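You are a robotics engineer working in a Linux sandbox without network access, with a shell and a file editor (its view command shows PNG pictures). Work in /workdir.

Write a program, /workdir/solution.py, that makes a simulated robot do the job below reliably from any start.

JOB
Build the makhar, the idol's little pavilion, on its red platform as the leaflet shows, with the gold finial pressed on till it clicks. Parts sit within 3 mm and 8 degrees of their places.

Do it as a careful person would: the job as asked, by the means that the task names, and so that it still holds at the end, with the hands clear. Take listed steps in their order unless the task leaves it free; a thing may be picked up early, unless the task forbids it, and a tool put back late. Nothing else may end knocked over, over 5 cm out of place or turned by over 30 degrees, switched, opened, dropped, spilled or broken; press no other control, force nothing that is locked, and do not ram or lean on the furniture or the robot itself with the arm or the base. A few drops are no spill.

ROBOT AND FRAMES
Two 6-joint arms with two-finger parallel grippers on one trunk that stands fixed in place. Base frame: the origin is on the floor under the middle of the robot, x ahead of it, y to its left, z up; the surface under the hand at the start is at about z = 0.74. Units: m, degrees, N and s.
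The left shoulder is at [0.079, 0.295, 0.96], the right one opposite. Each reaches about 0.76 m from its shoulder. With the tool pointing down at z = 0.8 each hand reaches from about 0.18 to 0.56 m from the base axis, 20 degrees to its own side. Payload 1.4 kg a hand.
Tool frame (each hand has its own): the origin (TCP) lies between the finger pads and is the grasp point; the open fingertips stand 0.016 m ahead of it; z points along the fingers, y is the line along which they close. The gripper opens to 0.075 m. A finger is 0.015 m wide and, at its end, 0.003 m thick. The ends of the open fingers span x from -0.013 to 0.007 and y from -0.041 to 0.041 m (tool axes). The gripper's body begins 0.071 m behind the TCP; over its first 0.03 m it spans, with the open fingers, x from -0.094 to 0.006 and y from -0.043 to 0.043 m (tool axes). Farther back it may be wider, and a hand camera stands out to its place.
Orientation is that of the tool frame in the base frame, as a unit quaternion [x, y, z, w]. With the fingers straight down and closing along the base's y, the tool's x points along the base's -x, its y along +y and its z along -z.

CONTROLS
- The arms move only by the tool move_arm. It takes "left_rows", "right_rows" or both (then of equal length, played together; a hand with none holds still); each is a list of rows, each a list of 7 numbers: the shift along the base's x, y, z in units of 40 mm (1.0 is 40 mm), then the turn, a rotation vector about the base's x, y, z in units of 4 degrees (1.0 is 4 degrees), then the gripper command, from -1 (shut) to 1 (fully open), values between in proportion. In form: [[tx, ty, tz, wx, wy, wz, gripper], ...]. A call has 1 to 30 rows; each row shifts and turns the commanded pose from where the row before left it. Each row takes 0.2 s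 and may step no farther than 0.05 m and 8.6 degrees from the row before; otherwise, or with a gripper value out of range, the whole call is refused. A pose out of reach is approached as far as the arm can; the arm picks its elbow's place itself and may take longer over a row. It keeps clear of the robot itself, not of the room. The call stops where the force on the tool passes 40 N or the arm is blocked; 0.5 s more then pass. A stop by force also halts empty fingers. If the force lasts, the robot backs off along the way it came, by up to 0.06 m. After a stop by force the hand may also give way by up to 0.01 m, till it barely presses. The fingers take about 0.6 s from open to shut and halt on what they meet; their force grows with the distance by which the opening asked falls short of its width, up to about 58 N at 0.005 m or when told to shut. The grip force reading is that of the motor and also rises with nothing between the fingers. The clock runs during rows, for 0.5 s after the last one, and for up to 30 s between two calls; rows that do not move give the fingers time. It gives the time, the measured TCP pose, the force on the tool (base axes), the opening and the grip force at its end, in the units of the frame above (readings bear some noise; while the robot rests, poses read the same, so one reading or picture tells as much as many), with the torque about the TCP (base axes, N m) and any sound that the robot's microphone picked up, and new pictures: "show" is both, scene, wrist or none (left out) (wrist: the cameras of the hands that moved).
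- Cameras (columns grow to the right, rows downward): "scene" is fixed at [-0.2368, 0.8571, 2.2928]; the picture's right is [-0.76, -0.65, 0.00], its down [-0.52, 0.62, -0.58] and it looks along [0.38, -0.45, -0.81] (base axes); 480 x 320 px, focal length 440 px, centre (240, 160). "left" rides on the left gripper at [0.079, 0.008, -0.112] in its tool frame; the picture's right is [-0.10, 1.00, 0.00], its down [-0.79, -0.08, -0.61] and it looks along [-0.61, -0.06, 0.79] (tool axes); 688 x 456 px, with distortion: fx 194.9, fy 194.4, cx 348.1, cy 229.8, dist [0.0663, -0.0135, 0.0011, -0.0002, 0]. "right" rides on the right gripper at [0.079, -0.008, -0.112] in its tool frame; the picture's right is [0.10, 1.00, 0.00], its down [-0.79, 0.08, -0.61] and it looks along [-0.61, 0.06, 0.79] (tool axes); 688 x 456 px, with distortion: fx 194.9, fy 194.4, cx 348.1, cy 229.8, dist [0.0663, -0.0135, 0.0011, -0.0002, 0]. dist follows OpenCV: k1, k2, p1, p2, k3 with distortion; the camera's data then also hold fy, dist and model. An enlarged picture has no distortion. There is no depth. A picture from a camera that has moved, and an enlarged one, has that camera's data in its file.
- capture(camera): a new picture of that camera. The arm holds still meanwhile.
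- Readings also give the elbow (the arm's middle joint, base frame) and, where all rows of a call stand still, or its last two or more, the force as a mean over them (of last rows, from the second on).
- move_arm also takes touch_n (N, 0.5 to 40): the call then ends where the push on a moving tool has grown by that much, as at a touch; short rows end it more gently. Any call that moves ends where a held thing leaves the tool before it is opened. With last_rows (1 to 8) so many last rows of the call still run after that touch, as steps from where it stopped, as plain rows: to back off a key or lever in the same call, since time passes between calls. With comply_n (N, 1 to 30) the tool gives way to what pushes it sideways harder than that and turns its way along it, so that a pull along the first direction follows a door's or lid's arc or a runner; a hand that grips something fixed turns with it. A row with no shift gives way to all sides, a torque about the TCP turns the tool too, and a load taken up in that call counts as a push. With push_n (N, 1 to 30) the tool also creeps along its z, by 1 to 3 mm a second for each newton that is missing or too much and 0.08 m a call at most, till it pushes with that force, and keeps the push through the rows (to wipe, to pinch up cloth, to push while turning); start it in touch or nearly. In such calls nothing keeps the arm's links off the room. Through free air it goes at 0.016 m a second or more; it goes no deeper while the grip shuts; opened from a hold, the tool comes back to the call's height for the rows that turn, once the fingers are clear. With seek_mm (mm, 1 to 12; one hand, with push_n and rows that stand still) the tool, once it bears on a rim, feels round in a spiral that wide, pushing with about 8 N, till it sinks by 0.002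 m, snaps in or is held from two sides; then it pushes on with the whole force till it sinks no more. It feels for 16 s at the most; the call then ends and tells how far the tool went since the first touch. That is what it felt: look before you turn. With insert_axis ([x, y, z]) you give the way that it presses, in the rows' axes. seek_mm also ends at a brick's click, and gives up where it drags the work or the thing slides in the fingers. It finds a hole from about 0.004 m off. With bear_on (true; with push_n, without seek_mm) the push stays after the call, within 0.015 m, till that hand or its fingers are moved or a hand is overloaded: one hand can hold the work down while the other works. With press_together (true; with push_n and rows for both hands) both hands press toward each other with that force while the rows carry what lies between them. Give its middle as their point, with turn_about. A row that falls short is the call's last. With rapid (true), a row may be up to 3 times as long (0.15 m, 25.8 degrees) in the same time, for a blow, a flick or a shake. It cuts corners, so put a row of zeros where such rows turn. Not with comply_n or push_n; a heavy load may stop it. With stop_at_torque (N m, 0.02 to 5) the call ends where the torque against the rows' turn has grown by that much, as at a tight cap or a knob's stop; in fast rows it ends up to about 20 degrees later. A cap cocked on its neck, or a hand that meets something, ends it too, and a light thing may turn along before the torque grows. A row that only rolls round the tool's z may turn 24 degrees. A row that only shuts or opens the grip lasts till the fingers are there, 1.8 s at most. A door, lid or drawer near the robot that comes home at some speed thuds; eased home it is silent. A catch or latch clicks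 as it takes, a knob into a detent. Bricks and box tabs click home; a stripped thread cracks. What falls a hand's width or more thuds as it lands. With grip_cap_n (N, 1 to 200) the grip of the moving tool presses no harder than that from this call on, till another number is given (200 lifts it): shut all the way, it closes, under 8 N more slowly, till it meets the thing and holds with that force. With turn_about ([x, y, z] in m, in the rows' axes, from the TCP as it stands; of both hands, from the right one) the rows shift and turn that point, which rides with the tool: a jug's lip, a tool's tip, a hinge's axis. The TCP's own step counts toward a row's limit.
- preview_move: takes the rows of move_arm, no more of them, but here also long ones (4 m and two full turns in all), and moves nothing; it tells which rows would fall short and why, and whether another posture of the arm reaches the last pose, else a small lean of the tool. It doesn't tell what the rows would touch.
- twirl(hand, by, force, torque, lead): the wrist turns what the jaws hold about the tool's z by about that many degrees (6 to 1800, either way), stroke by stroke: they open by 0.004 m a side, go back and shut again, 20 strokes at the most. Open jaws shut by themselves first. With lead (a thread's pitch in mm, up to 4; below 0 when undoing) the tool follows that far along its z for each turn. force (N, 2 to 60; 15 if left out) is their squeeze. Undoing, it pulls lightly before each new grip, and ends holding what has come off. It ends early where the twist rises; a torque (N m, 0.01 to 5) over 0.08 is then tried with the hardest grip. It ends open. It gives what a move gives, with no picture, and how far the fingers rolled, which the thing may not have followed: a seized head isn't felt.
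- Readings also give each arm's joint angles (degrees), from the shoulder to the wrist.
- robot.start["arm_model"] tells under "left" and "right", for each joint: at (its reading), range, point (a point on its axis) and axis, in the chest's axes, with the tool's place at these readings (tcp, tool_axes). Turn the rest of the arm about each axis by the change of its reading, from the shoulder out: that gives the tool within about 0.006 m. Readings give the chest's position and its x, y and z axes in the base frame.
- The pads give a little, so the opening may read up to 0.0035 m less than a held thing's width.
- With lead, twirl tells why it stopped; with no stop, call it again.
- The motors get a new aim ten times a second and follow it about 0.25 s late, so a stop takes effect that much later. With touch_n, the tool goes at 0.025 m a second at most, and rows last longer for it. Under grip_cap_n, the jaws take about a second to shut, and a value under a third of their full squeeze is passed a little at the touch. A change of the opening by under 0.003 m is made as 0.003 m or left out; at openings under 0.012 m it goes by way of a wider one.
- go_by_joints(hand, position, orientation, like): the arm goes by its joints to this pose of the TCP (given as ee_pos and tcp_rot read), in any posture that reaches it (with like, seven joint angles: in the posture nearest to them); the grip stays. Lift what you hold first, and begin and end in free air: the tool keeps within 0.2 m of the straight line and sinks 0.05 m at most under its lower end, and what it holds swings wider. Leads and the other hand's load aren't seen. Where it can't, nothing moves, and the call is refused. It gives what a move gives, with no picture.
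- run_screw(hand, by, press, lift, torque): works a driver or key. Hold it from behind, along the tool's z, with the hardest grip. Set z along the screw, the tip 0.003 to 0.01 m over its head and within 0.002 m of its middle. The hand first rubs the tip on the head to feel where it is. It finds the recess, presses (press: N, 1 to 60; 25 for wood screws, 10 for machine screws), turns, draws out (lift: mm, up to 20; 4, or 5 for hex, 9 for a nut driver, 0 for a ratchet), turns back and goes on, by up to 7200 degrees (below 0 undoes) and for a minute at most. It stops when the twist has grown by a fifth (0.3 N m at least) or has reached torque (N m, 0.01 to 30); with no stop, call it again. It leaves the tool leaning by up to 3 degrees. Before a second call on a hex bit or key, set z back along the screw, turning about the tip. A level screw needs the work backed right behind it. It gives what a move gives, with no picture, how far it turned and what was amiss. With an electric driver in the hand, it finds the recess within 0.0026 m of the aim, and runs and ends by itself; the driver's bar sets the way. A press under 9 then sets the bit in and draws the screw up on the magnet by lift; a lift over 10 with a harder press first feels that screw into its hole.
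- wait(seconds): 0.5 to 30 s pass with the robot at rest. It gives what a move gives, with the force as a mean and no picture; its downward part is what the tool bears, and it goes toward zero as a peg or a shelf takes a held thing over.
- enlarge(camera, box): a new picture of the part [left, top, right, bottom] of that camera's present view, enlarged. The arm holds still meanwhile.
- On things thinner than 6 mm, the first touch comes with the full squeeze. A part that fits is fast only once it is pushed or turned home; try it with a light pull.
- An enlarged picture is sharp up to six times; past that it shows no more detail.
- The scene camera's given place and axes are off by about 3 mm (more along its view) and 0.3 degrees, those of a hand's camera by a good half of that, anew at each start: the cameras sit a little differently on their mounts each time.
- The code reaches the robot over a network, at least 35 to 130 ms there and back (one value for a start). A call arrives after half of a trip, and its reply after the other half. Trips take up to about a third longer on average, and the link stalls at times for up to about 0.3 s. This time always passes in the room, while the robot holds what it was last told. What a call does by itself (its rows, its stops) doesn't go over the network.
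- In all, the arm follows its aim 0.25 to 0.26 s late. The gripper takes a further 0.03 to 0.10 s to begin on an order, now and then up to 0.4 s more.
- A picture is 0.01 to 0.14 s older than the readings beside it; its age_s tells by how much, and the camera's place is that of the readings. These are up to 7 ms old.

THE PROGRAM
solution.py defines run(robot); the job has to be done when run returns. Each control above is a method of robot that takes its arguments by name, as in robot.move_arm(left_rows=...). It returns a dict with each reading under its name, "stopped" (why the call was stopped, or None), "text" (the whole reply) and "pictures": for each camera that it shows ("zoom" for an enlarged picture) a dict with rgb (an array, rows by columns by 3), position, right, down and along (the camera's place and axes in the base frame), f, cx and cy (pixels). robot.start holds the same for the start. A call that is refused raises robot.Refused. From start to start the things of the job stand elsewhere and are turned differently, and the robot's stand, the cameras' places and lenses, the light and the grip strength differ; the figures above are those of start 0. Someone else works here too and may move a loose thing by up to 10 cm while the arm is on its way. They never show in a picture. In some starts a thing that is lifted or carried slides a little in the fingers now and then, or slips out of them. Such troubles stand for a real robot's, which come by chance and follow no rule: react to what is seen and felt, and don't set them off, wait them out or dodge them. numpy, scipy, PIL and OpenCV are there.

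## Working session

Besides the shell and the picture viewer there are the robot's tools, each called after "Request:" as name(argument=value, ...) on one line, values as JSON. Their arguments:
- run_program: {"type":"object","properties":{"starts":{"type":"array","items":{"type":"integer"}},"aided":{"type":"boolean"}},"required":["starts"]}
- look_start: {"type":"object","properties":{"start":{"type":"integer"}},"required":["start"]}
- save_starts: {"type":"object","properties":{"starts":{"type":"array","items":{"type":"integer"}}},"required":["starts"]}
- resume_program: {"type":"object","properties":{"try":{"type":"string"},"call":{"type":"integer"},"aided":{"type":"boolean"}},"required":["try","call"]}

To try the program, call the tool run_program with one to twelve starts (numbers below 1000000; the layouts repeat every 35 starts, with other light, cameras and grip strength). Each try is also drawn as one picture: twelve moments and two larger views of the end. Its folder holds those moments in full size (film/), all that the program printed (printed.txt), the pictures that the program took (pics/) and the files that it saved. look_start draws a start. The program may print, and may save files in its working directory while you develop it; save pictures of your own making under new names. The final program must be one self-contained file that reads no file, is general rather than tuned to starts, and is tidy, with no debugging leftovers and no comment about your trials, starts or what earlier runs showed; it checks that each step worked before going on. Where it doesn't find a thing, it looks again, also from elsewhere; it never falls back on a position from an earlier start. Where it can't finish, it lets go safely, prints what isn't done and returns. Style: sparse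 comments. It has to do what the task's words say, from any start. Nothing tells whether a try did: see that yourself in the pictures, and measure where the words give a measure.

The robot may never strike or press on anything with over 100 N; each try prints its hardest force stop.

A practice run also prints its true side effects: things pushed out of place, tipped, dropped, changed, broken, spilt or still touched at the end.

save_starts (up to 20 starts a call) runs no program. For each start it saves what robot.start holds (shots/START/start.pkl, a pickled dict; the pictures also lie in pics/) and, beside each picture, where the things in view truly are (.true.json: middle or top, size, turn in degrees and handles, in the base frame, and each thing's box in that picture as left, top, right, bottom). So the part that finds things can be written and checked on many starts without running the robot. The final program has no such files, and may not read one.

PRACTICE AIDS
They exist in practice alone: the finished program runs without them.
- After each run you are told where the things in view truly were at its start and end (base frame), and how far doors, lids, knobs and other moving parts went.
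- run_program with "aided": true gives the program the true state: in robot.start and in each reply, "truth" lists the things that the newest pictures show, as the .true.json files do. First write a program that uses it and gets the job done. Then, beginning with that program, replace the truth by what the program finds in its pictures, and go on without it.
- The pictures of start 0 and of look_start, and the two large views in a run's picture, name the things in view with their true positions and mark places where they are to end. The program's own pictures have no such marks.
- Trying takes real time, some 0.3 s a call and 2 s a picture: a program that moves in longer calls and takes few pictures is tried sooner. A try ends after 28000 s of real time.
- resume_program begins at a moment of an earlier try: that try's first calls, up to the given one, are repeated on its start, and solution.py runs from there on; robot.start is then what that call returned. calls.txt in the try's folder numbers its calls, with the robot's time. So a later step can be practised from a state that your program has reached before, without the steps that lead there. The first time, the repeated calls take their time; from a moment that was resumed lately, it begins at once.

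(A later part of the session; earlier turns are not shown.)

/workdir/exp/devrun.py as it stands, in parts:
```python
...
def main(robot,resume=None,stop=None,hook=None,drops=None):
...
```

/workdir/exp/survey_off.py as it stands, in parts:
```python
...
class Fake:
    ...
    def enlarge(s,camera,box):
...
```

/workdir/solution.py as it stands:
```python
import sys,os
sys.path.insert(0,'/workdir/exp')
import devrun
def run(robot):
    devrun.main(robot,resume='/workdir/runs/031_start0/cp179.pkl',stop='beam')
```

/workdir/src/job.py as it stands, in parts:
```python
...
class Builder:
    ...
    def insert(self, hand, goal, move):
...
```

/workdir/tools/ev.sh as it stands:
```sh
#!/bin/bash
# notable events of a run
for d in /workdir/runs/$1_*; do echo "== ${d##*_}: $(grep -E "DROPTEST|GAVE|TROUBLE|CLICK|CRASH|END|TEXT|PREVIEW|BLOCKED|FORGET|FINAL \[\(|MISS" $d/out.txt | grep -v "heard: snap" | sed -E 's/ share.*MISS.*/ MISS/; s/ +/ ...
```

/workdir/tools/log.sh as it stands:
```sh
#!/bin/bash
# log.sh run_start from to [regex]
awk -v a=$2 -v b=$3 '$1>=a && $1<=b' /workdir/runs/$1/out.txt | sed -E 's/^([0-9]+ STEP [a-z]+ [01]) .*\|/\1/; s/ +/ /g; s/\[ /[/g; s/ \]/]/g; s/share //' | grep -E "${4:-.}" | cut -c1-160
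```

```bash
cd /workdir; tools/ev.sh 032; tools/log.sh 032_start0 179 215 'BEAR|REHE|PLACED|platform' | head -20; python tools/build.py && python tools/lint.py; sed -n 1880p solution.py; cp solution.py keep/solution033.py; rm -rf keep/src033; cp -r src keep/src033; rm -rf runs/031_start13/pics/*.png runs/02[0-3]_*/pics; df -h /workdir | tail -1
```

```text
== start0: 461 BLOCKED 14.4 of 16.8|567 END placed 8 cpu 26|
179 REHEARSE [('bac', 20.0), ('arc', 6.4), ('cor', 3.5)] [-0.06 0. 0.]
191 BEAR left 2 [14.59 -0.36 1.93 -0.6 -2.38 0.48] [5.3, -1.5, -1.2] w 51.0
192 BEAR left 3 [9.72 -0.3 -0.05 -0.16 -1.69 0.38] [2.8, 0.0, 0.5] w 51.0
193 BEAR left 4 [7.1 0.14 -0.14 -0.07 -1. 0.13] [8.3, -2.7, -1.0] w 51.0
194 BEAR left 5 [4.51 -0.14 -0.39 0.07 -0.76 0.06] [7.8, -2.0, -0.6] w 51.0
195 BEAR left 6 [1.2 0.25 -1.27 0.17 0.07 -0.26] [6.1, -1.3, 1.4] w 51.0
200 LOOK left platform 0.80 n 300 q 0.87 s 2 [3.23 0.74 1.19 0.03 0.05 0.49] #4
203 LOOK left platform 0.92 n 300 q 0.90 s 1 [0.21 -0.23 -0.03 -0.27 -0.03 -0.11] #5
203 LOOK left platform 0.92 n 300 q 0.90 s 0 [-0.01 0.01 -0.02 -0.05 -0.02 -0.02] #6
205 LOOK right platform 0.62 n 300 q 0.87 s 2 [1.24 1.21 -0.01 0.07 -0.04 0.13] #8
206 PLACED seat [0.44 0.69] [-0.01 -0.42 0.12 0.17 -0.56 -0.38] 0
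2529 lines
unused globals []
unused methods []
unread attributes []
defined twice []
long [1880] suspicious []
                if effort[k] < 1 and kind not in seen and len(seen) < 60 / len(holds) and gaps(arm_balls(hand.root, q[k], on_tool), things).min() > 0.03:
/dev/vda        252G   24G   58G  30% /
```

Request:
run_program(starts=[105,107,111,112,114,116,121,124,125,131,136,137])

```text
start 105: the program ran to its end; ended at 1234 s after 1212 calls; force stops 0; side effects: none; picture: runs/033_start105/film.png
truly, at the start (base frame, m): red platform middle [0.49, 0.071, 0.759], turned -92.0 degrees; yellow seat middle [0.322, 0.242, 0.761], turned -16.0 degrees; green back panel middle [0.483, -0.335, 0.812], turned 0.0 degrees; green railing middle [0.438, -0.125, 0.779], turned -90.0 degrees; green railing middle [0.438, -0.225, 0.779], turned -90.0 degrees; cream pillar middle [0.61, -0.345, 0.859], turned -90.0 degrees; cream pillar middle [0.61, -0.265, 0.859], turned -90.0 degrees; cream pillar middle [0.61, -0.185, 0.859], turned -90.0 degrees; cream pillar middle [0.61, -0.105, 0.859], turned -90.0 degrees; red beam middle [0.334, -0.175, 0.766], turned -90.0 degrees; orange arch middle [0.493, -0.18, 0.783], turned -90.0 degrees; red beam middle [0.388, -0.175, 0.766], turned -90.0 degrees; orange arch middle [0.549, -0.18, 0.783], turned -90.0 degrees; red roof middle [0.543, 0.315, 0.794], turned -90.0 degrees; yellow corner dome middle [0.345, 0.467, 0.768], turned 77.0 degrees; yellow corner dome middle [0.47, 0.474, 0.768], turned -78.0 degrees
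truly, at the end (base frame, m): red platform middle [0.521, 0.054, 0.759], turned -91.0 degrees; yellow seat middle [0.377, -0.076, 0.755], turned 1.0 degrees; green back panel middle [0.576, 0.054, 0.816], turned 89.0 degrees; green railing middle [0.522, 0.132, 0.783], turned -1.0 degrees; green railing middle [0.52, -0.024, 0.783], turned -1.0 degrees; cream pillar middle [0.465, -0.023, 0.857], turned -59.0 degrees; cream pillar middle [0.575, -0.024, 0.857], turned -59.0 degrees; cream pillar middle [0.467, 0.133, 0.857], turned -62.0 degrees; cream pillar middle [0.577, 0.132, 0.857], turned -60.0 degrees; red beam middle [0.522, 0.132, 0.924], turned -1.0 degrees; orange arch middle [0.576, 0.054, 0.915], turned -91.0 degrees; red beam middle [0.52, -0.024, 0.924], turned 179.0 degrees; orange arch middle [0.466, 0.055, 0.915], turned -91.0 degrees; red roof middle [0.52, 0.055, 0.984], turned -91.0 degrees; yellow corner dome middle [0.466, 0.133, 0.964], turned 75.0 degrees; yellow corner dome middle [0.575, -0.025, 0.964], turned -51.0 degrees
Finished: every part is in its place and the finial clicked.

start 107: the program ran to its end; ended at 920 s after 997 calls; force stops 0; side effects: none; picture: runs/033_start107/film.png
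truly, at the start (base frame, m): red platform middle [0.464, 0.014, 0.759], turned -102.0 degrees; yellow seat middle [0.301, 0.184, 0.759], turned 50.0 degrees; green back panel middle [0.483, -0.385, 0.812], turned 0.0 degrees; green railing middle [0.438, -0.175, 0.779], turned -90.0 degrees; green railing middle [0.438, -0.275, 0.779], turned -90.0 degrees; cream pillar middle [0.61, -0.395, 0.859], turned -90.0 degrees; cream pillar middle [0.61, -0.315, 0.859], turned -90.0 degrees; cream pillar middle [0.61, -0.235, 0.859], turned -90.0 degrees; cream pillar middle [0.61, -0.155, 0.859], turned -90.0 degrees; red beam middle [0.334, -0.225, 0.766], turned -90.0 degrees; orange arch middle [0.493, -0.23, 0.783], turned -90.0 degrees; red beam middle [0.388, -0.225, 0.766], turned -90.0 degrees; orange arch middle [0.549, -0.23, 0.783], turned -90.0 degrees; red roof middle [0.543, 0.265, 0.794], turned -90.0 degrees; yellow corner dome middle [0.314, 0.441, 0.768], turned -72.0 degrees; yellow corner dome middle [0.351, 0.5, 0.756], turned -177.0 degrees
truly, at the end (base frame, m): red platform middle [0.464, 0.014, 0.759], turned -102.0 degrees; yellow seat middle [0.468, 0.013, 0.777], turned 168.0 degrees; green back panel middle [0.518, 0.003, 0.816], turned 78.0 degrees; green railing middle [0.48, 0.09, 0.783], turned -12.0 degrees; green railing middle [0.448, -0.062, 0.783], turned 168.0 degrees; cream pillar middle [0.426, 0.102, 0.857], turned -27.0 degrees; cream pillar middle [0.502, -0.074, 0.857], turned -57.0 degrees; cream pillar middle [0.394, -0.051, 0.857], turned -11.0 degrees; cream pillar middle [0.534, 0.079, 0.857], turned -102.0 degrees; red beam middle [0.48, 0.09, 0.924], turned -12.0 degrees; orange arch middle [0.518, 0.002,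 0.915], turned -102.0 degrees; red beam middle [0.448, -0.063, 0.924], turned 168.0 degrees; orange arch middle [0.41, 0.025, 0.915], turned -102.0 degrees; red roof middle [0.464, 0.015, 0.984], turned -102.0 degrees; yellow corner dome middle [0.394, -0.051, 0.964], turned 14.0 degrees; yellow corner dome middle [0.426, 0.102, 0.964], turned -48.0 degrees
Finished: every part is in its place and the finial clicked.

start 111: the program ran to its end; ended at 1143 s after 1109 calls; force stops 0; side effects: none; picture: runs/033_start111/film.png
truly, at the start (base frame, m): red platform middle [0.46, -0.045, 0.759], turned -95.0 degrees; yellow seat middle [0.353, 0.14, 0.761], turned -90.0 degrees; green back panel middle [0.483, -0.435, 0.812], turned 0.0 degrees; green railing middle [0.438, -0.225, 0.779], turned -90.0 degrees; green railing middle [0.438, -0.325, 0.779], turned -90.0 degrees; cream pillar middle [0.61, -0.445, 0.859], turned -90.0 degrees; cream pillar middle [0.61, -0.365, 0.859], turned -90.0 degrees; cream pillar middle [0.61, -0.285, 0.859], turned -90.0 degrees; cream pillar middle [0.61, -0.205, 0.859], turned -90.0 degrees; red beam middle [0.334, -0.275, 0.766], turned -90.0 degrees; orange arch middle [0.493, -0.28, 0.783], turned -90.0 degrees; red beam middle [0.388, -0.275, 0.766], turned -90.0 degrees; orange arch middle [0.549, -0.28, 0.783], turned -90.0 degrees; red roof middle [0.543, 0.215, 0.794], turned -90.0 degrees; yellow corner dome middle [0.539, 0.445, 0.756], turned -44.0 degrees; yellow corner dome middle [0.539, 0.35, 0.768], turned -16.0 degrees
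truly, at the end (base frame, m): red platform middle [0.431, -0.063, 0.759], turned -95.0 degrees; yellow seat middle [0.436, -0.063, 0.777], turned 175.0 degrees; green back panel middle [0.485, -0.067, 0.816], turned 85.0 degrees; green railing middle [0.438, 0.015, 0.783], turned 174.0 degrees; green railing middle [0.424, -0.14, 0.783], turned 175.0 degrees; cream pillar middle [0.493, 0.01, 0.857], turned -66.0 degrees; cream pillar middle [0.369, -0.136, 0.857], turned -6.0 degrees; cream pillar middle [0.479, -0.146, 0.857], turned -36.0 degrees; cream pillar middle [0.383, 0.02, 0.857], turned -20.0 degrees; red beam middle [0.424, -0.141, 0.924], turned 175.0 degrees; orange arch middle [0.485, -0.068, 0.915], turned -95.0 degrees; red beam middle [0.438, 0.014, 0.924], turned 175.0 degrees; orange arch middle [0.376, -0.058, 0.915], turned -95.0 degrees; red roof middle [0.43, -0.064, 0.984], turned -95.0 degrees; yellow corner dome middle [0.492, 0.01, 0.964], turned -88.0 degrees; yellow corner dome middle [0.478, -0.146, 0.964], turned -9.0 degrees
Finished: every part is in its place and the finial clicked.

start 112: the program ran to its end; ended at 964 s after 992 calls; force stops 0; side effects: none; picture: runs/033_start112/film.png
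truly, at the start (base frame, m): red platform middle [0.472, -0.083, 0.759], turned -86.0 degrees; yellow seat middle [0.278, 0.089, 0.761], turned -107.0 degrees; green back panel middle [0.433, -0.485, 0.812], turned 0.0 degrees; green railing middle [0.388, -0.275, 0.779], turned -90.0 degrees; green railing middle [0.388, -0.375, 0.779], turned -90.0 degrees; cream pillar middle [0.56, -0.495, 0.859], turned -90.0 degrees; cream pillar middle [0.56, -0.415, 0.859], turned -90.0 degrees; cream pillar middle [0.56, -0.335, 0.859], turned -90.0 degrees; cream pillar middle [0.56, -0.255, 0.859], turned -90.0 degrees; red beam middle [0.284, -0.325, 0.766], turned -90.0 degrees; orange arch middle [0.443, -0.33, 0.783], turned -90.0 degrees; red beam middle [0.338, -0.325, 0.766], turned -90.0 degrees; orange arch middle [0.499, -0.33, 0.783], turned -90.0 degrees; red roof middle [0.493, 0.165, 0.794], turned -90.0 degrees; yellow corner dome middle [0.354, 0.401, 0.756], turned 110.0 degrees; yellow corner dome middle [0.309, 0.333, 0.768], turned 17.0 degrees
truly, at the end (base frame, m): red platform middle [0.471, -0.084, 0.759], turned -85.0 degrees; yellow seat middle [0.477, -0.084, 0.777], turned -175.0 degrees; green back panel middle [0.526, -0.078, 0.816], turned 95.0 degrees; green railing middle [0.478, -0.162, 0.783], turned -175.0 degrees; green railing middle [0.465, -0.006, 0.783], turned 5.0 degrees; cream pillar middle [0.519, -0.001, 0.857], turned -55.0 degrees; cream pillar middle [0.533, -0.157, 0.857], turned -69.0 degrees; cream pillar middle [0.423, -0.166, 0.857], turned 95.0 degrees; cream pillar middle [0.41, -0.011, 0.857], turned -85.0 degrees; red beam middle [0.478, -0.161, 0.924], turned -175.0 degrees; orange arch middle [0.417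, -0.088, 0.915], turned -85.0 degrees; red beam middle [0.465, -0.006, 0.924], turned 5.0 degrees; orange arch middle [0.526, -0.08, 0.915], turned -85.0 degrees; red roof middle [0.471, -0.084, 0.984], turned -85.0 degrees; yellow corner dome middle [0.41, -0.01, 0.964], turned -107.0 degrees; yellow corner dome middle [0.533, -0.157, 0.964], turned -32.0 degrees
Finished: every part is in its place and the finial clicked.

start 114: the program ran to its end; ended at 1009 s after 1057 calls; force stops 0; side effects: none; picture: runs/033_start114/film.png
truly, at the start (base frame, m): red platform middle [0.482, 0.07, 0.759], turned 15.0 degrees; yellow seat middle [0.355, 0.246, 0.76], turned 57.0 degrees; green back panel middle [0.533, -0.335, 0.812], turned 0.0 degrees; green railing middle [0.488, -0.125, 0.779], turned -90.0 degrees; green railing middle [0.488, -0.225, 0.779], turned -90.0 degrees; cream pillar middle [0.66, -0.345, 0.859], turned -90.0 degrees; cream pillar middle [0.66, -0.265, 0.859], turned -90.0 degrees; cream pillar middle [0.66, -0.185, 0.859], turned -90.0 degrees; cream pillar middle [0.66, -0.105, 0.859], turned -90.0 degrees; red beam middle [0.384, -0.175, 0.766], turned -90.0 degrees; orange arch middle [0.422, -0.288, 0.765], turned 4.0 degrees; red beam middle [0.438, -0.175, 0.766], turned -90.0 degrees; orange arch middle [0.599, -0.18, 0.783], turned -90.0 degrees; red roof middle [0.593, 0.315, 0.794], turned -90.0 degrees; yellow corner dome middle [0.576, 0.45, 0.768], turned 160.0 degrees; yellow corner dome middle [0.394, 0.472, 0.768], turned 67.0 degrees
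truly, at the end (base frame, m): red platform middle [0.482, 0.069, 0.759], turned 15.0 degrees; yellow seat middle [0.482, 0.074, 0.777], turned 15.0 degrees; green back panel middle [0.468, 0.123, 0.816], turned 15.0 degrees; green railing middle [0.558, 0.089, 0.783], turned -75.0 degrees; green railing middle [0.407, 0.049, 0.783], turned 105.0 degrees; cream pillar middle [0.421, -0.004, 0.857], turned -74.0 degrees; cream pillar middle [0.572, 0.036, 0.857], turned -60.0 degrees; cream pillar middle [0.393, 0.102, 0.857], turned -64.0 degrees; cream pillar middle [0.544, 0.143, 0.857], turned -28.0 degrees; red beam middle [0.558, 0.089, 0.924], turned -75.0 degrees; orange arch middle [0.497, 0.017, 0.915], turned -165.0 degrees; red beam middle [0.407, 0.05, 0.924], turned -75.0 degrees; orange arch middle [0.468, 0.123, 0.915], turned -165.0 degrees; red roof middle [0.483, 0.069, 0.984], turned -165.0 degrees; yellow corner dome middle [0.572, 0.036, 0.964], turned 119.0 degrees; yellow corner dome middle [0.421, -0.004, 0.964], turned 172.0 degrees
Finished: every part is in its place and the finial clicked.

start 116: the program ran to its end; ended at 1083 s after 1144 calls; force stops 0; side effects: none; picture: runs/033_start116/film.png
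truly, at the start (base frame, m): red platform middle [0.467, 0.065, 0.759], turned 7.0 degrees; yellow seat middle [0.353, 0.24, 0.761], turned -90.0 degrees; green back panel middle [0.483, -0.335, 0.812], turned 0.0 degrees; green railing middle [0.438, -0.125, 0.779], turned -90.0 degrees; green railing middle [0.438, -0.225, 0.779], turned -90.0 degrees; cream pillar middle [0.61, -0.345, 0.859], turned -90.0 degrees; cream pillar middle [0.61, -0.265, 0.859], turned -90.0 degrees; cream pillar middle [0.61, -0.185, 0.859], turned -90.0 degrees; cream pillar middle [0.61, -0.105, 0.859], turned -90.0 degrees; red beam middle [0.334, -0.175, 0.766], turned -90.0 degrees; orange arch middle [0.493, -0.18, 0.783], turned -90.0 degrees; red beam middle [0.388, -0.175, 0.766], turned -90.0 degrees; orange arch middle [0.549, -0.18, 0.783], turned -90.0 degrees; red roof middle [0.543, 0.315, 0.794], turned -90.0 degrees; yellow corner dome middle [0.537, 0.555, 0.756], turned 49.0 degrees; yellow corner dome middle [0.319, 0.542, 0.756], turned 108.0 degrees
truly, at the end (base frame, m): red platform middle [0.467, 0.065, 0.759], turned 7.0 degrees; yellow seat middle [0.466, 0.07, 0.777], turned -83.0 degrees; green back panel middle [0.46, 0.12, 0.816], turned 7.0 degrees; green railing middle [0.544, 0.074, 0.783], turned -83.0 degrees; green railing middle [0.389, 0.055, 0.783], turned -83.0 degrees; cream pillar middle [0.383, 0.11, 0.857], turned -38.0 degrees; cream pillar middle [0.551, 0.02, 0.857], turned -53.0 degrees; cream pillar middle [0.538, 0.128, 0.857], turned -83.0 degrees; cream pillar middle [0.396, 0.001, 0.857], turned -25.0 degrees; red beam middle [0.544, 0.074, 0.924], turned -83.0 degrees; orange arch middle [0.46, 0.119, 0.915], turned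 -173.0 degrees; red beam middle [0.39, 0.055, 0.924], turned -83.0 degrees; orange arch middle [0.473, 0.011, 0.915], turned -173.0 degrees; red roof middle [0.466, 0.065, 0.984], turned -173.0 degrees; yellow corner dome middle [0.538, 0.128, 0.964], turned -2.0 degrees; yellow corner dome middle [0.396, 0.001, 0.964], turned -157.0 degrees
Finished: every part is in its place and the finial clicked.

start 121: the program ran to its end; ended at 1027 s after 1035 calls; force stops 0; side effects: none; picture: runs/033_start121/film.png
truly, at the start (base frame, m): red platform middle [0.465, 0.125, 0.759], turned -14.0 degrees; yellow seat middle [0.393, 0.296, 0.761], turned 80.0 degrees; green back panel middle [0.533, -0.285, 0.812], turned 0.0 degrees; green railing middle [0.488, -0.075, 0.779], turned -90.0 degrees; green railing middle [0.488, -0.175, 0.779], turned -90.0 degrees; cream pillar middle [0.66, -0.295, 0.859], turned -90.0 degrees; cream pillar middle [0.66, -0.215, 0.859], turned -90.0 degrees; cream pillar middle [0.66, -0.135, 0.859], turned -90.0 degrees; cream pillar middle [0.66, -0.055, 0.859], turned -90.0 degrees; red beam middle [0.384, -0.125, 0.766], turned -90.0 degrees; orange arch middle [0.543, -0.13, 0.783], turned -90.0 degrees; red beam middle [0.438, -0.125, 0.766], turned -90.0 degrees; orange arch middle [0.599, -0.13, 0.783], turned -90.0 degrees; red roof middle [0.593, 0.365, 0.794], turned -90.0 degrees; yellow corner dome middle [0.432, 0.608, 0.756], turned 18.0 degrees; yellow corner dome middle [0.569, 0.598, 0.756], turned 158.0 degrees
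truly, at the end (base frame, m): red platform middle [0.465, 0.125, 0.759], turned -14.0 degrees; yellow seat middle [0.467, 0.13, 0.777], turned -14.0 degrees; green back panel middle [0.479, 0.178, 0.816], turned 166.0 degrees; green railing middle [0.541, 0.106, 0.783], turned -104.0 degrees; green railing middle [0.389, 0.144, 0.783], turned -104.0 degrees; cream pillar middle [0.554, 0.16, 0.857], turned -29.0 degrees; cream pillar middle [0.402, 0.197, 0.857], turned -45.0 degrees; cream pillar middle [0.528, 0.053, 0.857], turned -75.0 degrees; cream pillar middle [0.376, 0.091, 0.857], turned -66.0 degrees; red beam middle [0.541, 0.107, 0.924], turned -104.0 degrees; orange arch middle [0.479, 0.178, 0.915], turned -14.0 degrees; red beam middle [0.39, 0.144, 0.924], turned -104.0 degrees; orange arch middle [0.452, 0.072, 0.915], turned 166.0 degrees; red roof middle [0.464, 0.126, 0.984], turned 166.0 degrees; yellow corner dome middle [0.376, 0.09, 0.964], turned 104.0 degrees; yellow corner dome middle [0.554, 0.16, 0.964], turned 118.0 degrees
Finished: every part is in its place and the finial clicked.

start 124: the program ran to its end; ended at 1033 s after 1018 calls; force stops 0; side effects: none; picture: runs/033_start124/film.png
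truly, at the start (base frame, m): red platform middle [0.524, -0.09, 0.759], turned -101.0 degrees; yellow seat middle [0.353, 0.09, 0.761], turned -90.0 degrees; green back panel middle [0.483, -0.485, 0.812], turned 0.0 degrees; green railing middle [0.438, -0.275, 0.779], turned -90.0 degrees; green railing middle [0.438, -0.375, 0.779], turned -90.0 degrees; cream pillar middle [0.61, -0.495, 0.859], turned -90.0 degrees; cream pillar middle [0.61, -0.415, 0.859], turned -90.0 degrees; cream pillar middle [0.61, -0.335, 0.859], turned -90.0 degrees; cream pillar middle [0.61, -0.255, 0.859], turned -90.0 degrees; red beam middle [0.334, -0.325, 0.766], turned -90.0 degrees; orange arch middle [0.493, -0.33, 0.783], turned -90.0 degrees; red beam middle [0.388, -0.325, 0.766], turned -90.0 degrees; orange arch middle [0.582, -0.322, 0.778], turned -90.0 degrees; red roof middle [0.543, 0.165, 0.794], turned -90.0 degrees; yellow corner dome middle [0.275, 0.374, 0.752], turned 19.0 degrees; yellow corner dome middle [0.423, 0.386, 0.752], turned -15.0 degrees
truly, at the end (base frame, m): red platform middle [0.524, -0.09, 0.759], turned -101.0 degrees; yellow seat middle [0.529, -0.091, 0.777], turned 169.0 degrees; green back panel middle [0.578, -0.1, 0.816], turned 79.0 degrees; green railing middle [0.508, -0.166, 0.783], turned 169.0 degrees; green railing middle [0.54, -0.013, 0.783], turned -11.0 degrees; cream pillar middle [0.485, -0.002, 0.857], turned -43.0 degrees; cream pillar middle [0.563, -0.177, 0.857], turned -62.0 degrees; cream pillar middle [0.593, -0.024, 0.857], turned -87.0 degrees; cream pillar middle [0.455, -0.155, 0.857], turned -117.0 degrees; red beam middle [0.54, -0.013, 0.924], turned -11.0 degrees; orange arch middle [0.578,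 -0.1, 0.915], turned -101.0 degrees; red beam middle [0.509, -0.166, 0.924], turned -11.0 degrees; orange arch middle [0.47, -0.079, 0.915], turned -101.0 degrees; red roof middle [0.523, -0.09, 0.984], turned -101.0 degrees; yellow corner dome middle [0.593, -0.024, 0.964], turned -158.0 degrees; yellow corner dome middle [0.485, -0.002, 0.964], turned -159.0 degrees
Finished: every part is in its place and the finial clicked.

start 125: the program ran to its end; ended at 1056 s after 1113 calls; force stops 0; side effects: none; picture: runs/033_start125/film.png
truly, at the start (base frame, m): red platform middle [0.558, 0.109, 0.759], turned -95.0 degrees; yellow seat middle [0.403, 0.29, 0.761], turned -90.0 degrees; green back panel middle [0.512, -0.283, 0.812], turned -1.0 degrees; green railing middle [0.469, -0.072, 0.779], turned -91.0 degrees; green railing middle [0.468, -0.172, 0.779], turned -91.0 degrees; cream pillar middle [0.639, -0.294, 0.859], turned -91.0 degrees; cream pillar middle [0.64, -0.214, 0.859], turned -91.0 degrees; cream pillar middle [0.64, -0.134, 0.859], turned -91.0 degrees; cream pillar middle [0.641, -0.054, 0.859], turned -91.0 degrees; red beam middle [0.364, -0.121, 0.766], turned -91.0 degrees; orange arch middle [0.523, -0.128, 0.783], turned -91.0 degrees; red beam middle [0.418, -0.122, 0.766], turned -91.0 degrees; orange arch middle [0.727, -0.208, 0.766], turned -78.0 degrees; red roof middle [0.593, 0.365, 0.794], turned -90.0 degrees; yellow corner dome middle [0.38, 0.583, 0.756], turned -61.0 degrees; yellow corner dome middle [0.386, 0.514, 0.768], turned 129.0 degrees
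truly, at the end (base frame, m): red platform middle [0.528, 0.088, 0.759], turned -96.0 degrees; yellow seat middle [0.533, 0.088, 0.777], turned -96.0 degrees; green back panel middle [0.582, 0.083, 0.816], turned 84.0 degrees; green railing middle [0.536, 0.166, 0.783], turned -6.0 degrees; green railing middle [0.52, 0.011, 0.783], turned -6.0 degrees; cream pillar middle [0.574, 0.005, 0.857], turned -64.0 degrees; cream pillar middle [0.465, 0.017, 0.857], turned -67.0 degrees; cream pillar middle [0.481, 0.172, 0.857], turned -51.0 degrees; cream pillar middle [0.591, 0.16, 0.857], turned -81.0 degrees; red beam middle [0.536, 0.166, 0.924], turned -6.0 degrees; orange arch middle [0.582, 0.083, 0.915], turned -96.0 degrees; red beam middle [0.519, 0.011, 0.924], turned -6.0 degrees; orange arch middle [0.473, 0.094, 0.915], turned -96.0 degrees; red roof middle [0.528, 0.088, 0.984], turned -96.0 degrees; yellow corner dome middle [0.591, 0.16, 0.964], turned -107.0 degrees; yellow corner dome middle [0.464, 0.016, 0.964], turned 42.0 degrees
Finished: every part is in its place and the finial clicked.

start 131: the program ran to its end; ended at 1045 s after 1127 calls; force stops 0; side effects: none; picture: runs/033_start131/film.png
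truly, at the start (base frame, m): red platform middle [0.508, 0.008, 0.759], turned -85.0 degrees; yellow seat middle [0.331, 0.201, 0.761], turned 10.0 degrees; green back panel middle [0.483, -0.385, 0.812], turned 0.0 degrees; green railing middle [0.438, -0.175, 0.779], turned -90.0 degrees; green railing middle [0.438, -0.275, 0.779], turned -90.0 degrees; cream pillar middle [0.61, -0.395, 0.859], turned -90.0 degrees; cream pillar middle [0.61, -0.315, 0.859], turned -90.0 degrees; cream pillar middle [0.61, -0.235, 0.859], turned -90.0 degrees; cream pillar middle [0.61, -0.155, 0.859], turned -90.0 degrees; red beam middle [0.334, -0.225, 0.766], turned -90.0 degrees; orange arch middle [0.493, -0.23, 0.783], turned -90.0 degrees; red beam middle [0.388, -0.225, 0.766], turned -90.0 degrees; orange arch middle [0.549, -0.23, 0.783], turned -90.0 degrees; red roof middle [0.543, 0.265, 0.794], turned -90.0 degrees; yellow corner dome middle [0.489, 0.499, 0.756], turned -18.0 degrees; yellow corner dome middle [0.378, 0.483, 0.756], turned 3.0 degrees
truly, at the end (base frame, m): red platform middle [0.508, 0.007, 0.759], turned -85.0 degrees; yellow seat middle [0.513, 0.008, 0.777], turned -85.0 degrees; green back panel middle [0.562, 0.012, 0.816], turned 95.0 degrees; green railing middle [0.501, 0.085, 0.783], turned 5.0 degrees; green railing middle [0.514, -0.07, 0.783], turned 5.0 degrees; cream pillar middle [0.446, 0.08, 0.857], turned -24.0 degrees; cream pillar middle [0.57, -0.065, 0.857], turned -70.0 degrees; cream pillar middle [0.46, -0.075, 0.857], turned -25.0 degrees; cream pillar middle [0.556, 0.09, 0.857], turned -90.0 degrees; red beam middle [0.501, 0.085, 0.924], turned 5.0 degrees; orange arch middle [0.453, 0.002, 0.915], turned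 -85.0 degrees; red beam middle [0.514, -0.07, 0.924], turned -175.0 degrees; orange arch middle [0.563, 0.012, 0.915], turned -85.0 degrees; red roof middle [0.508, 0.008, 0.984], turned -85.0 degrees; yellow corner dome middle [0.46, -0.075, 0.964], turned -97.0 degrees; yellow corner dome middle [0.446, 0.08, 0.964], turned 127.0 degrees
Finished: every part is in its place and the finial clicked.

start 136: the program ran to its end; ended at 1002 s after 1011 calls; force stops 0; side effects: none; picture: runs/033_start136/film.png
truly, at the start (base frame, m): red platform middle [0.466, -0.055, 0.759], turned 168.0 degrees; yellow seat middle [0.353, 0.14, 0.761], turned -90.0 degrees; green back panel middle [0.483, -0.435, 0.812], turned 0.0 degrees; green railing middle [0.438, -0.225, 0.779], turned -90.0 degrees; green railing middle [0.438, -0.325, 0.779], turned -90.0 degrees; cream pillar middle [0.61, -0.445, 0.859], turned -90.0 degrees; cream pillar middle [0.61, -0.365, 0.859], turned -90.0 degrees; cream pillar middle [0.61, -0.285, 0.859], turned -90.0 degrees; cream pillar middle [0.61, -0.205, 0.859], turned -90.0 degrees; red beam middle [0.334, -0.275, 0.766], turned -90.0 degrees; orange arch middle [0.493, -0.28, 0.783], turned -90.0 degrees; red beam middle [0.388, -0.275, 0.766], turned -90.0 degrees; orange arch middle [0.549, -0.28, 0.783], turned -90.0 degrees; red roof middle [0.543, 0.215, 0.794], turned -90.0 degrees; yellow corner dome middle [0.467, 0.359, 0.768], turned 111.0 degrees; yellow corner dome middle [0.373, 0.434, 0.756], turned 126.0 degrees
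truly, at the end (base frame, m): red platform middle [0.466, -0.055, 0.759], turned 168.0 degrees; yellow seat middle [0.465, -0.06, 0.777], turned 169.0 degrees; green back panel middle [0.455, -0.11, 0.816], turned -12.0 degrees; green railing middle [0.542, -0.071, 0.783], turned -102.0 degrees; green railing middle [0.389, -0.04, 0.783], turned -102.0 degrees; cream pillar middle [0.553, -0.017, 0.857], turned -71.0 degrees; cream pillar middle [0.378, -0.093, 0.857], turned 4.0 degrees; cream pillar middle [0.531, -0.125, 0.857], turned -26.0 degrees; cream pillar middle [0.4, 0.014, 0.857], turned -7.0 degrees; red beam middle [0.39, -0.04, 0.924], turned 78.0 degrees; orange arch middle [0.477, -0.002, 0.915], turned 168.0 degrees; red beam middle [0.542, -0.071, 0.924], turned -102.0 degrees; orange arch middle [0.455, -0.109, 0.915], turned 168.0 degrees; red roof middle [0.465, -0.055, 0.984], turned 168.0 degrees; yellow corner dome middle [0.379, -0.093, 0.964], turned 80.0 degrees; yellow corner dome middle [0.531, -0.124, 0.964], turned 49.0 degrees
Finished: every part is in its place and the finial clicked.

start 137: the program ran to its end; ended at 1002 s after 1052 calls; force stops 0; side effects: none; picture: runs/033_start137/film.png
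truly, at the start (base frame, m): red platform middle [0.516, 0.005, 0.759], turned 78.0 degrees; yellow seat middle [0.35, 0.198, 0.761], turned -90.0 degrees; green back panel middle [0.483, -0.385, 0.812], turned 0.0 degrees; green railing middle [0.438, -0.175, 0.779], turned -90.0 degrees; green railing middle [0.438, -0.275, 0.779], turned -90.0 degrees; cream pillar middle [0.61, -0.395, 0.859], turned -90.0 degrees; cream pillar middle [0.61, -0.315, 0.859], turned -90.0 degrees; cream pillar middle [0.61, -0.235, 0.859], turned -90.0 degrees; cream pillar middle [0.61, -0.155, 0.859], turned -90.0 degrees; red beam middle [0.334, -0.225, 0.766], turned -90.0 degrees; orange arch middle [0.493, -0.23, 0.783], turned -90.0 degrees; red beam middle [0.388, -0.225, 0.766], turned -90.0 degrees; orange arch middle [0.549, -0.23, 0.783], turned -90.0 degrees; red roof middle [0.539, 0.275, 0.794], turned -90.0 degrees; yellow corner dome middle [0.414, 0.355, 0.768], turned 152.0 degrees; yellow corner dome middle [0.465, 0.412, 0.768], turned 147.0 degrees
truly, at the end (base frame, m): red platform middle [0.516, 0.005, 0.759], turned 78.0 degrees; yellow seat middle [0.511, 0.006, 0.777], turned -102.0 degrees; green back panel middle [0.462, 0.017, 0.816], turned 78.0 degrees; green railing middle [0.533, 0.081, 0.783], turned -12.0 degrees; green railing middle [0.499, -0.071, 0.783], turned -13.0 degrees; cream pillar middle [0.479, 0.093, 0.857], turned -73.0 degrees; cream pillar middle [0.553, -0.083, 0.857], turned -73.0 degrees; cream pillar middle [0.446, -0.059, 0.857], turned -26.0 degrees; cream pillar middle [0.586, 0.07, 0.857], turned -43.0 degrees; red beam middle [0.533, 0.082, 0.924], turned -12.0 degrees; orange arch middle [0.57, -0.006,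 0.915], turned -102.0 degrees; red beam middle [0.5, -0.071, 0.924], turned 168.0 degrees; orange arch middle [0.462, 0.017, 0.915], turned -102.0 degrees; red roof middle [0.515, 0.005, 0.984], turned -102.0 degrees; yellow corner dome middle [0.445, -0.06, 0.964], turned 55.0 degrees; yellow corner dome middle [0.553, -0.083, 0.964], turned 156.0 degrees
Finished: every part is in its place and the finial clicked.
```

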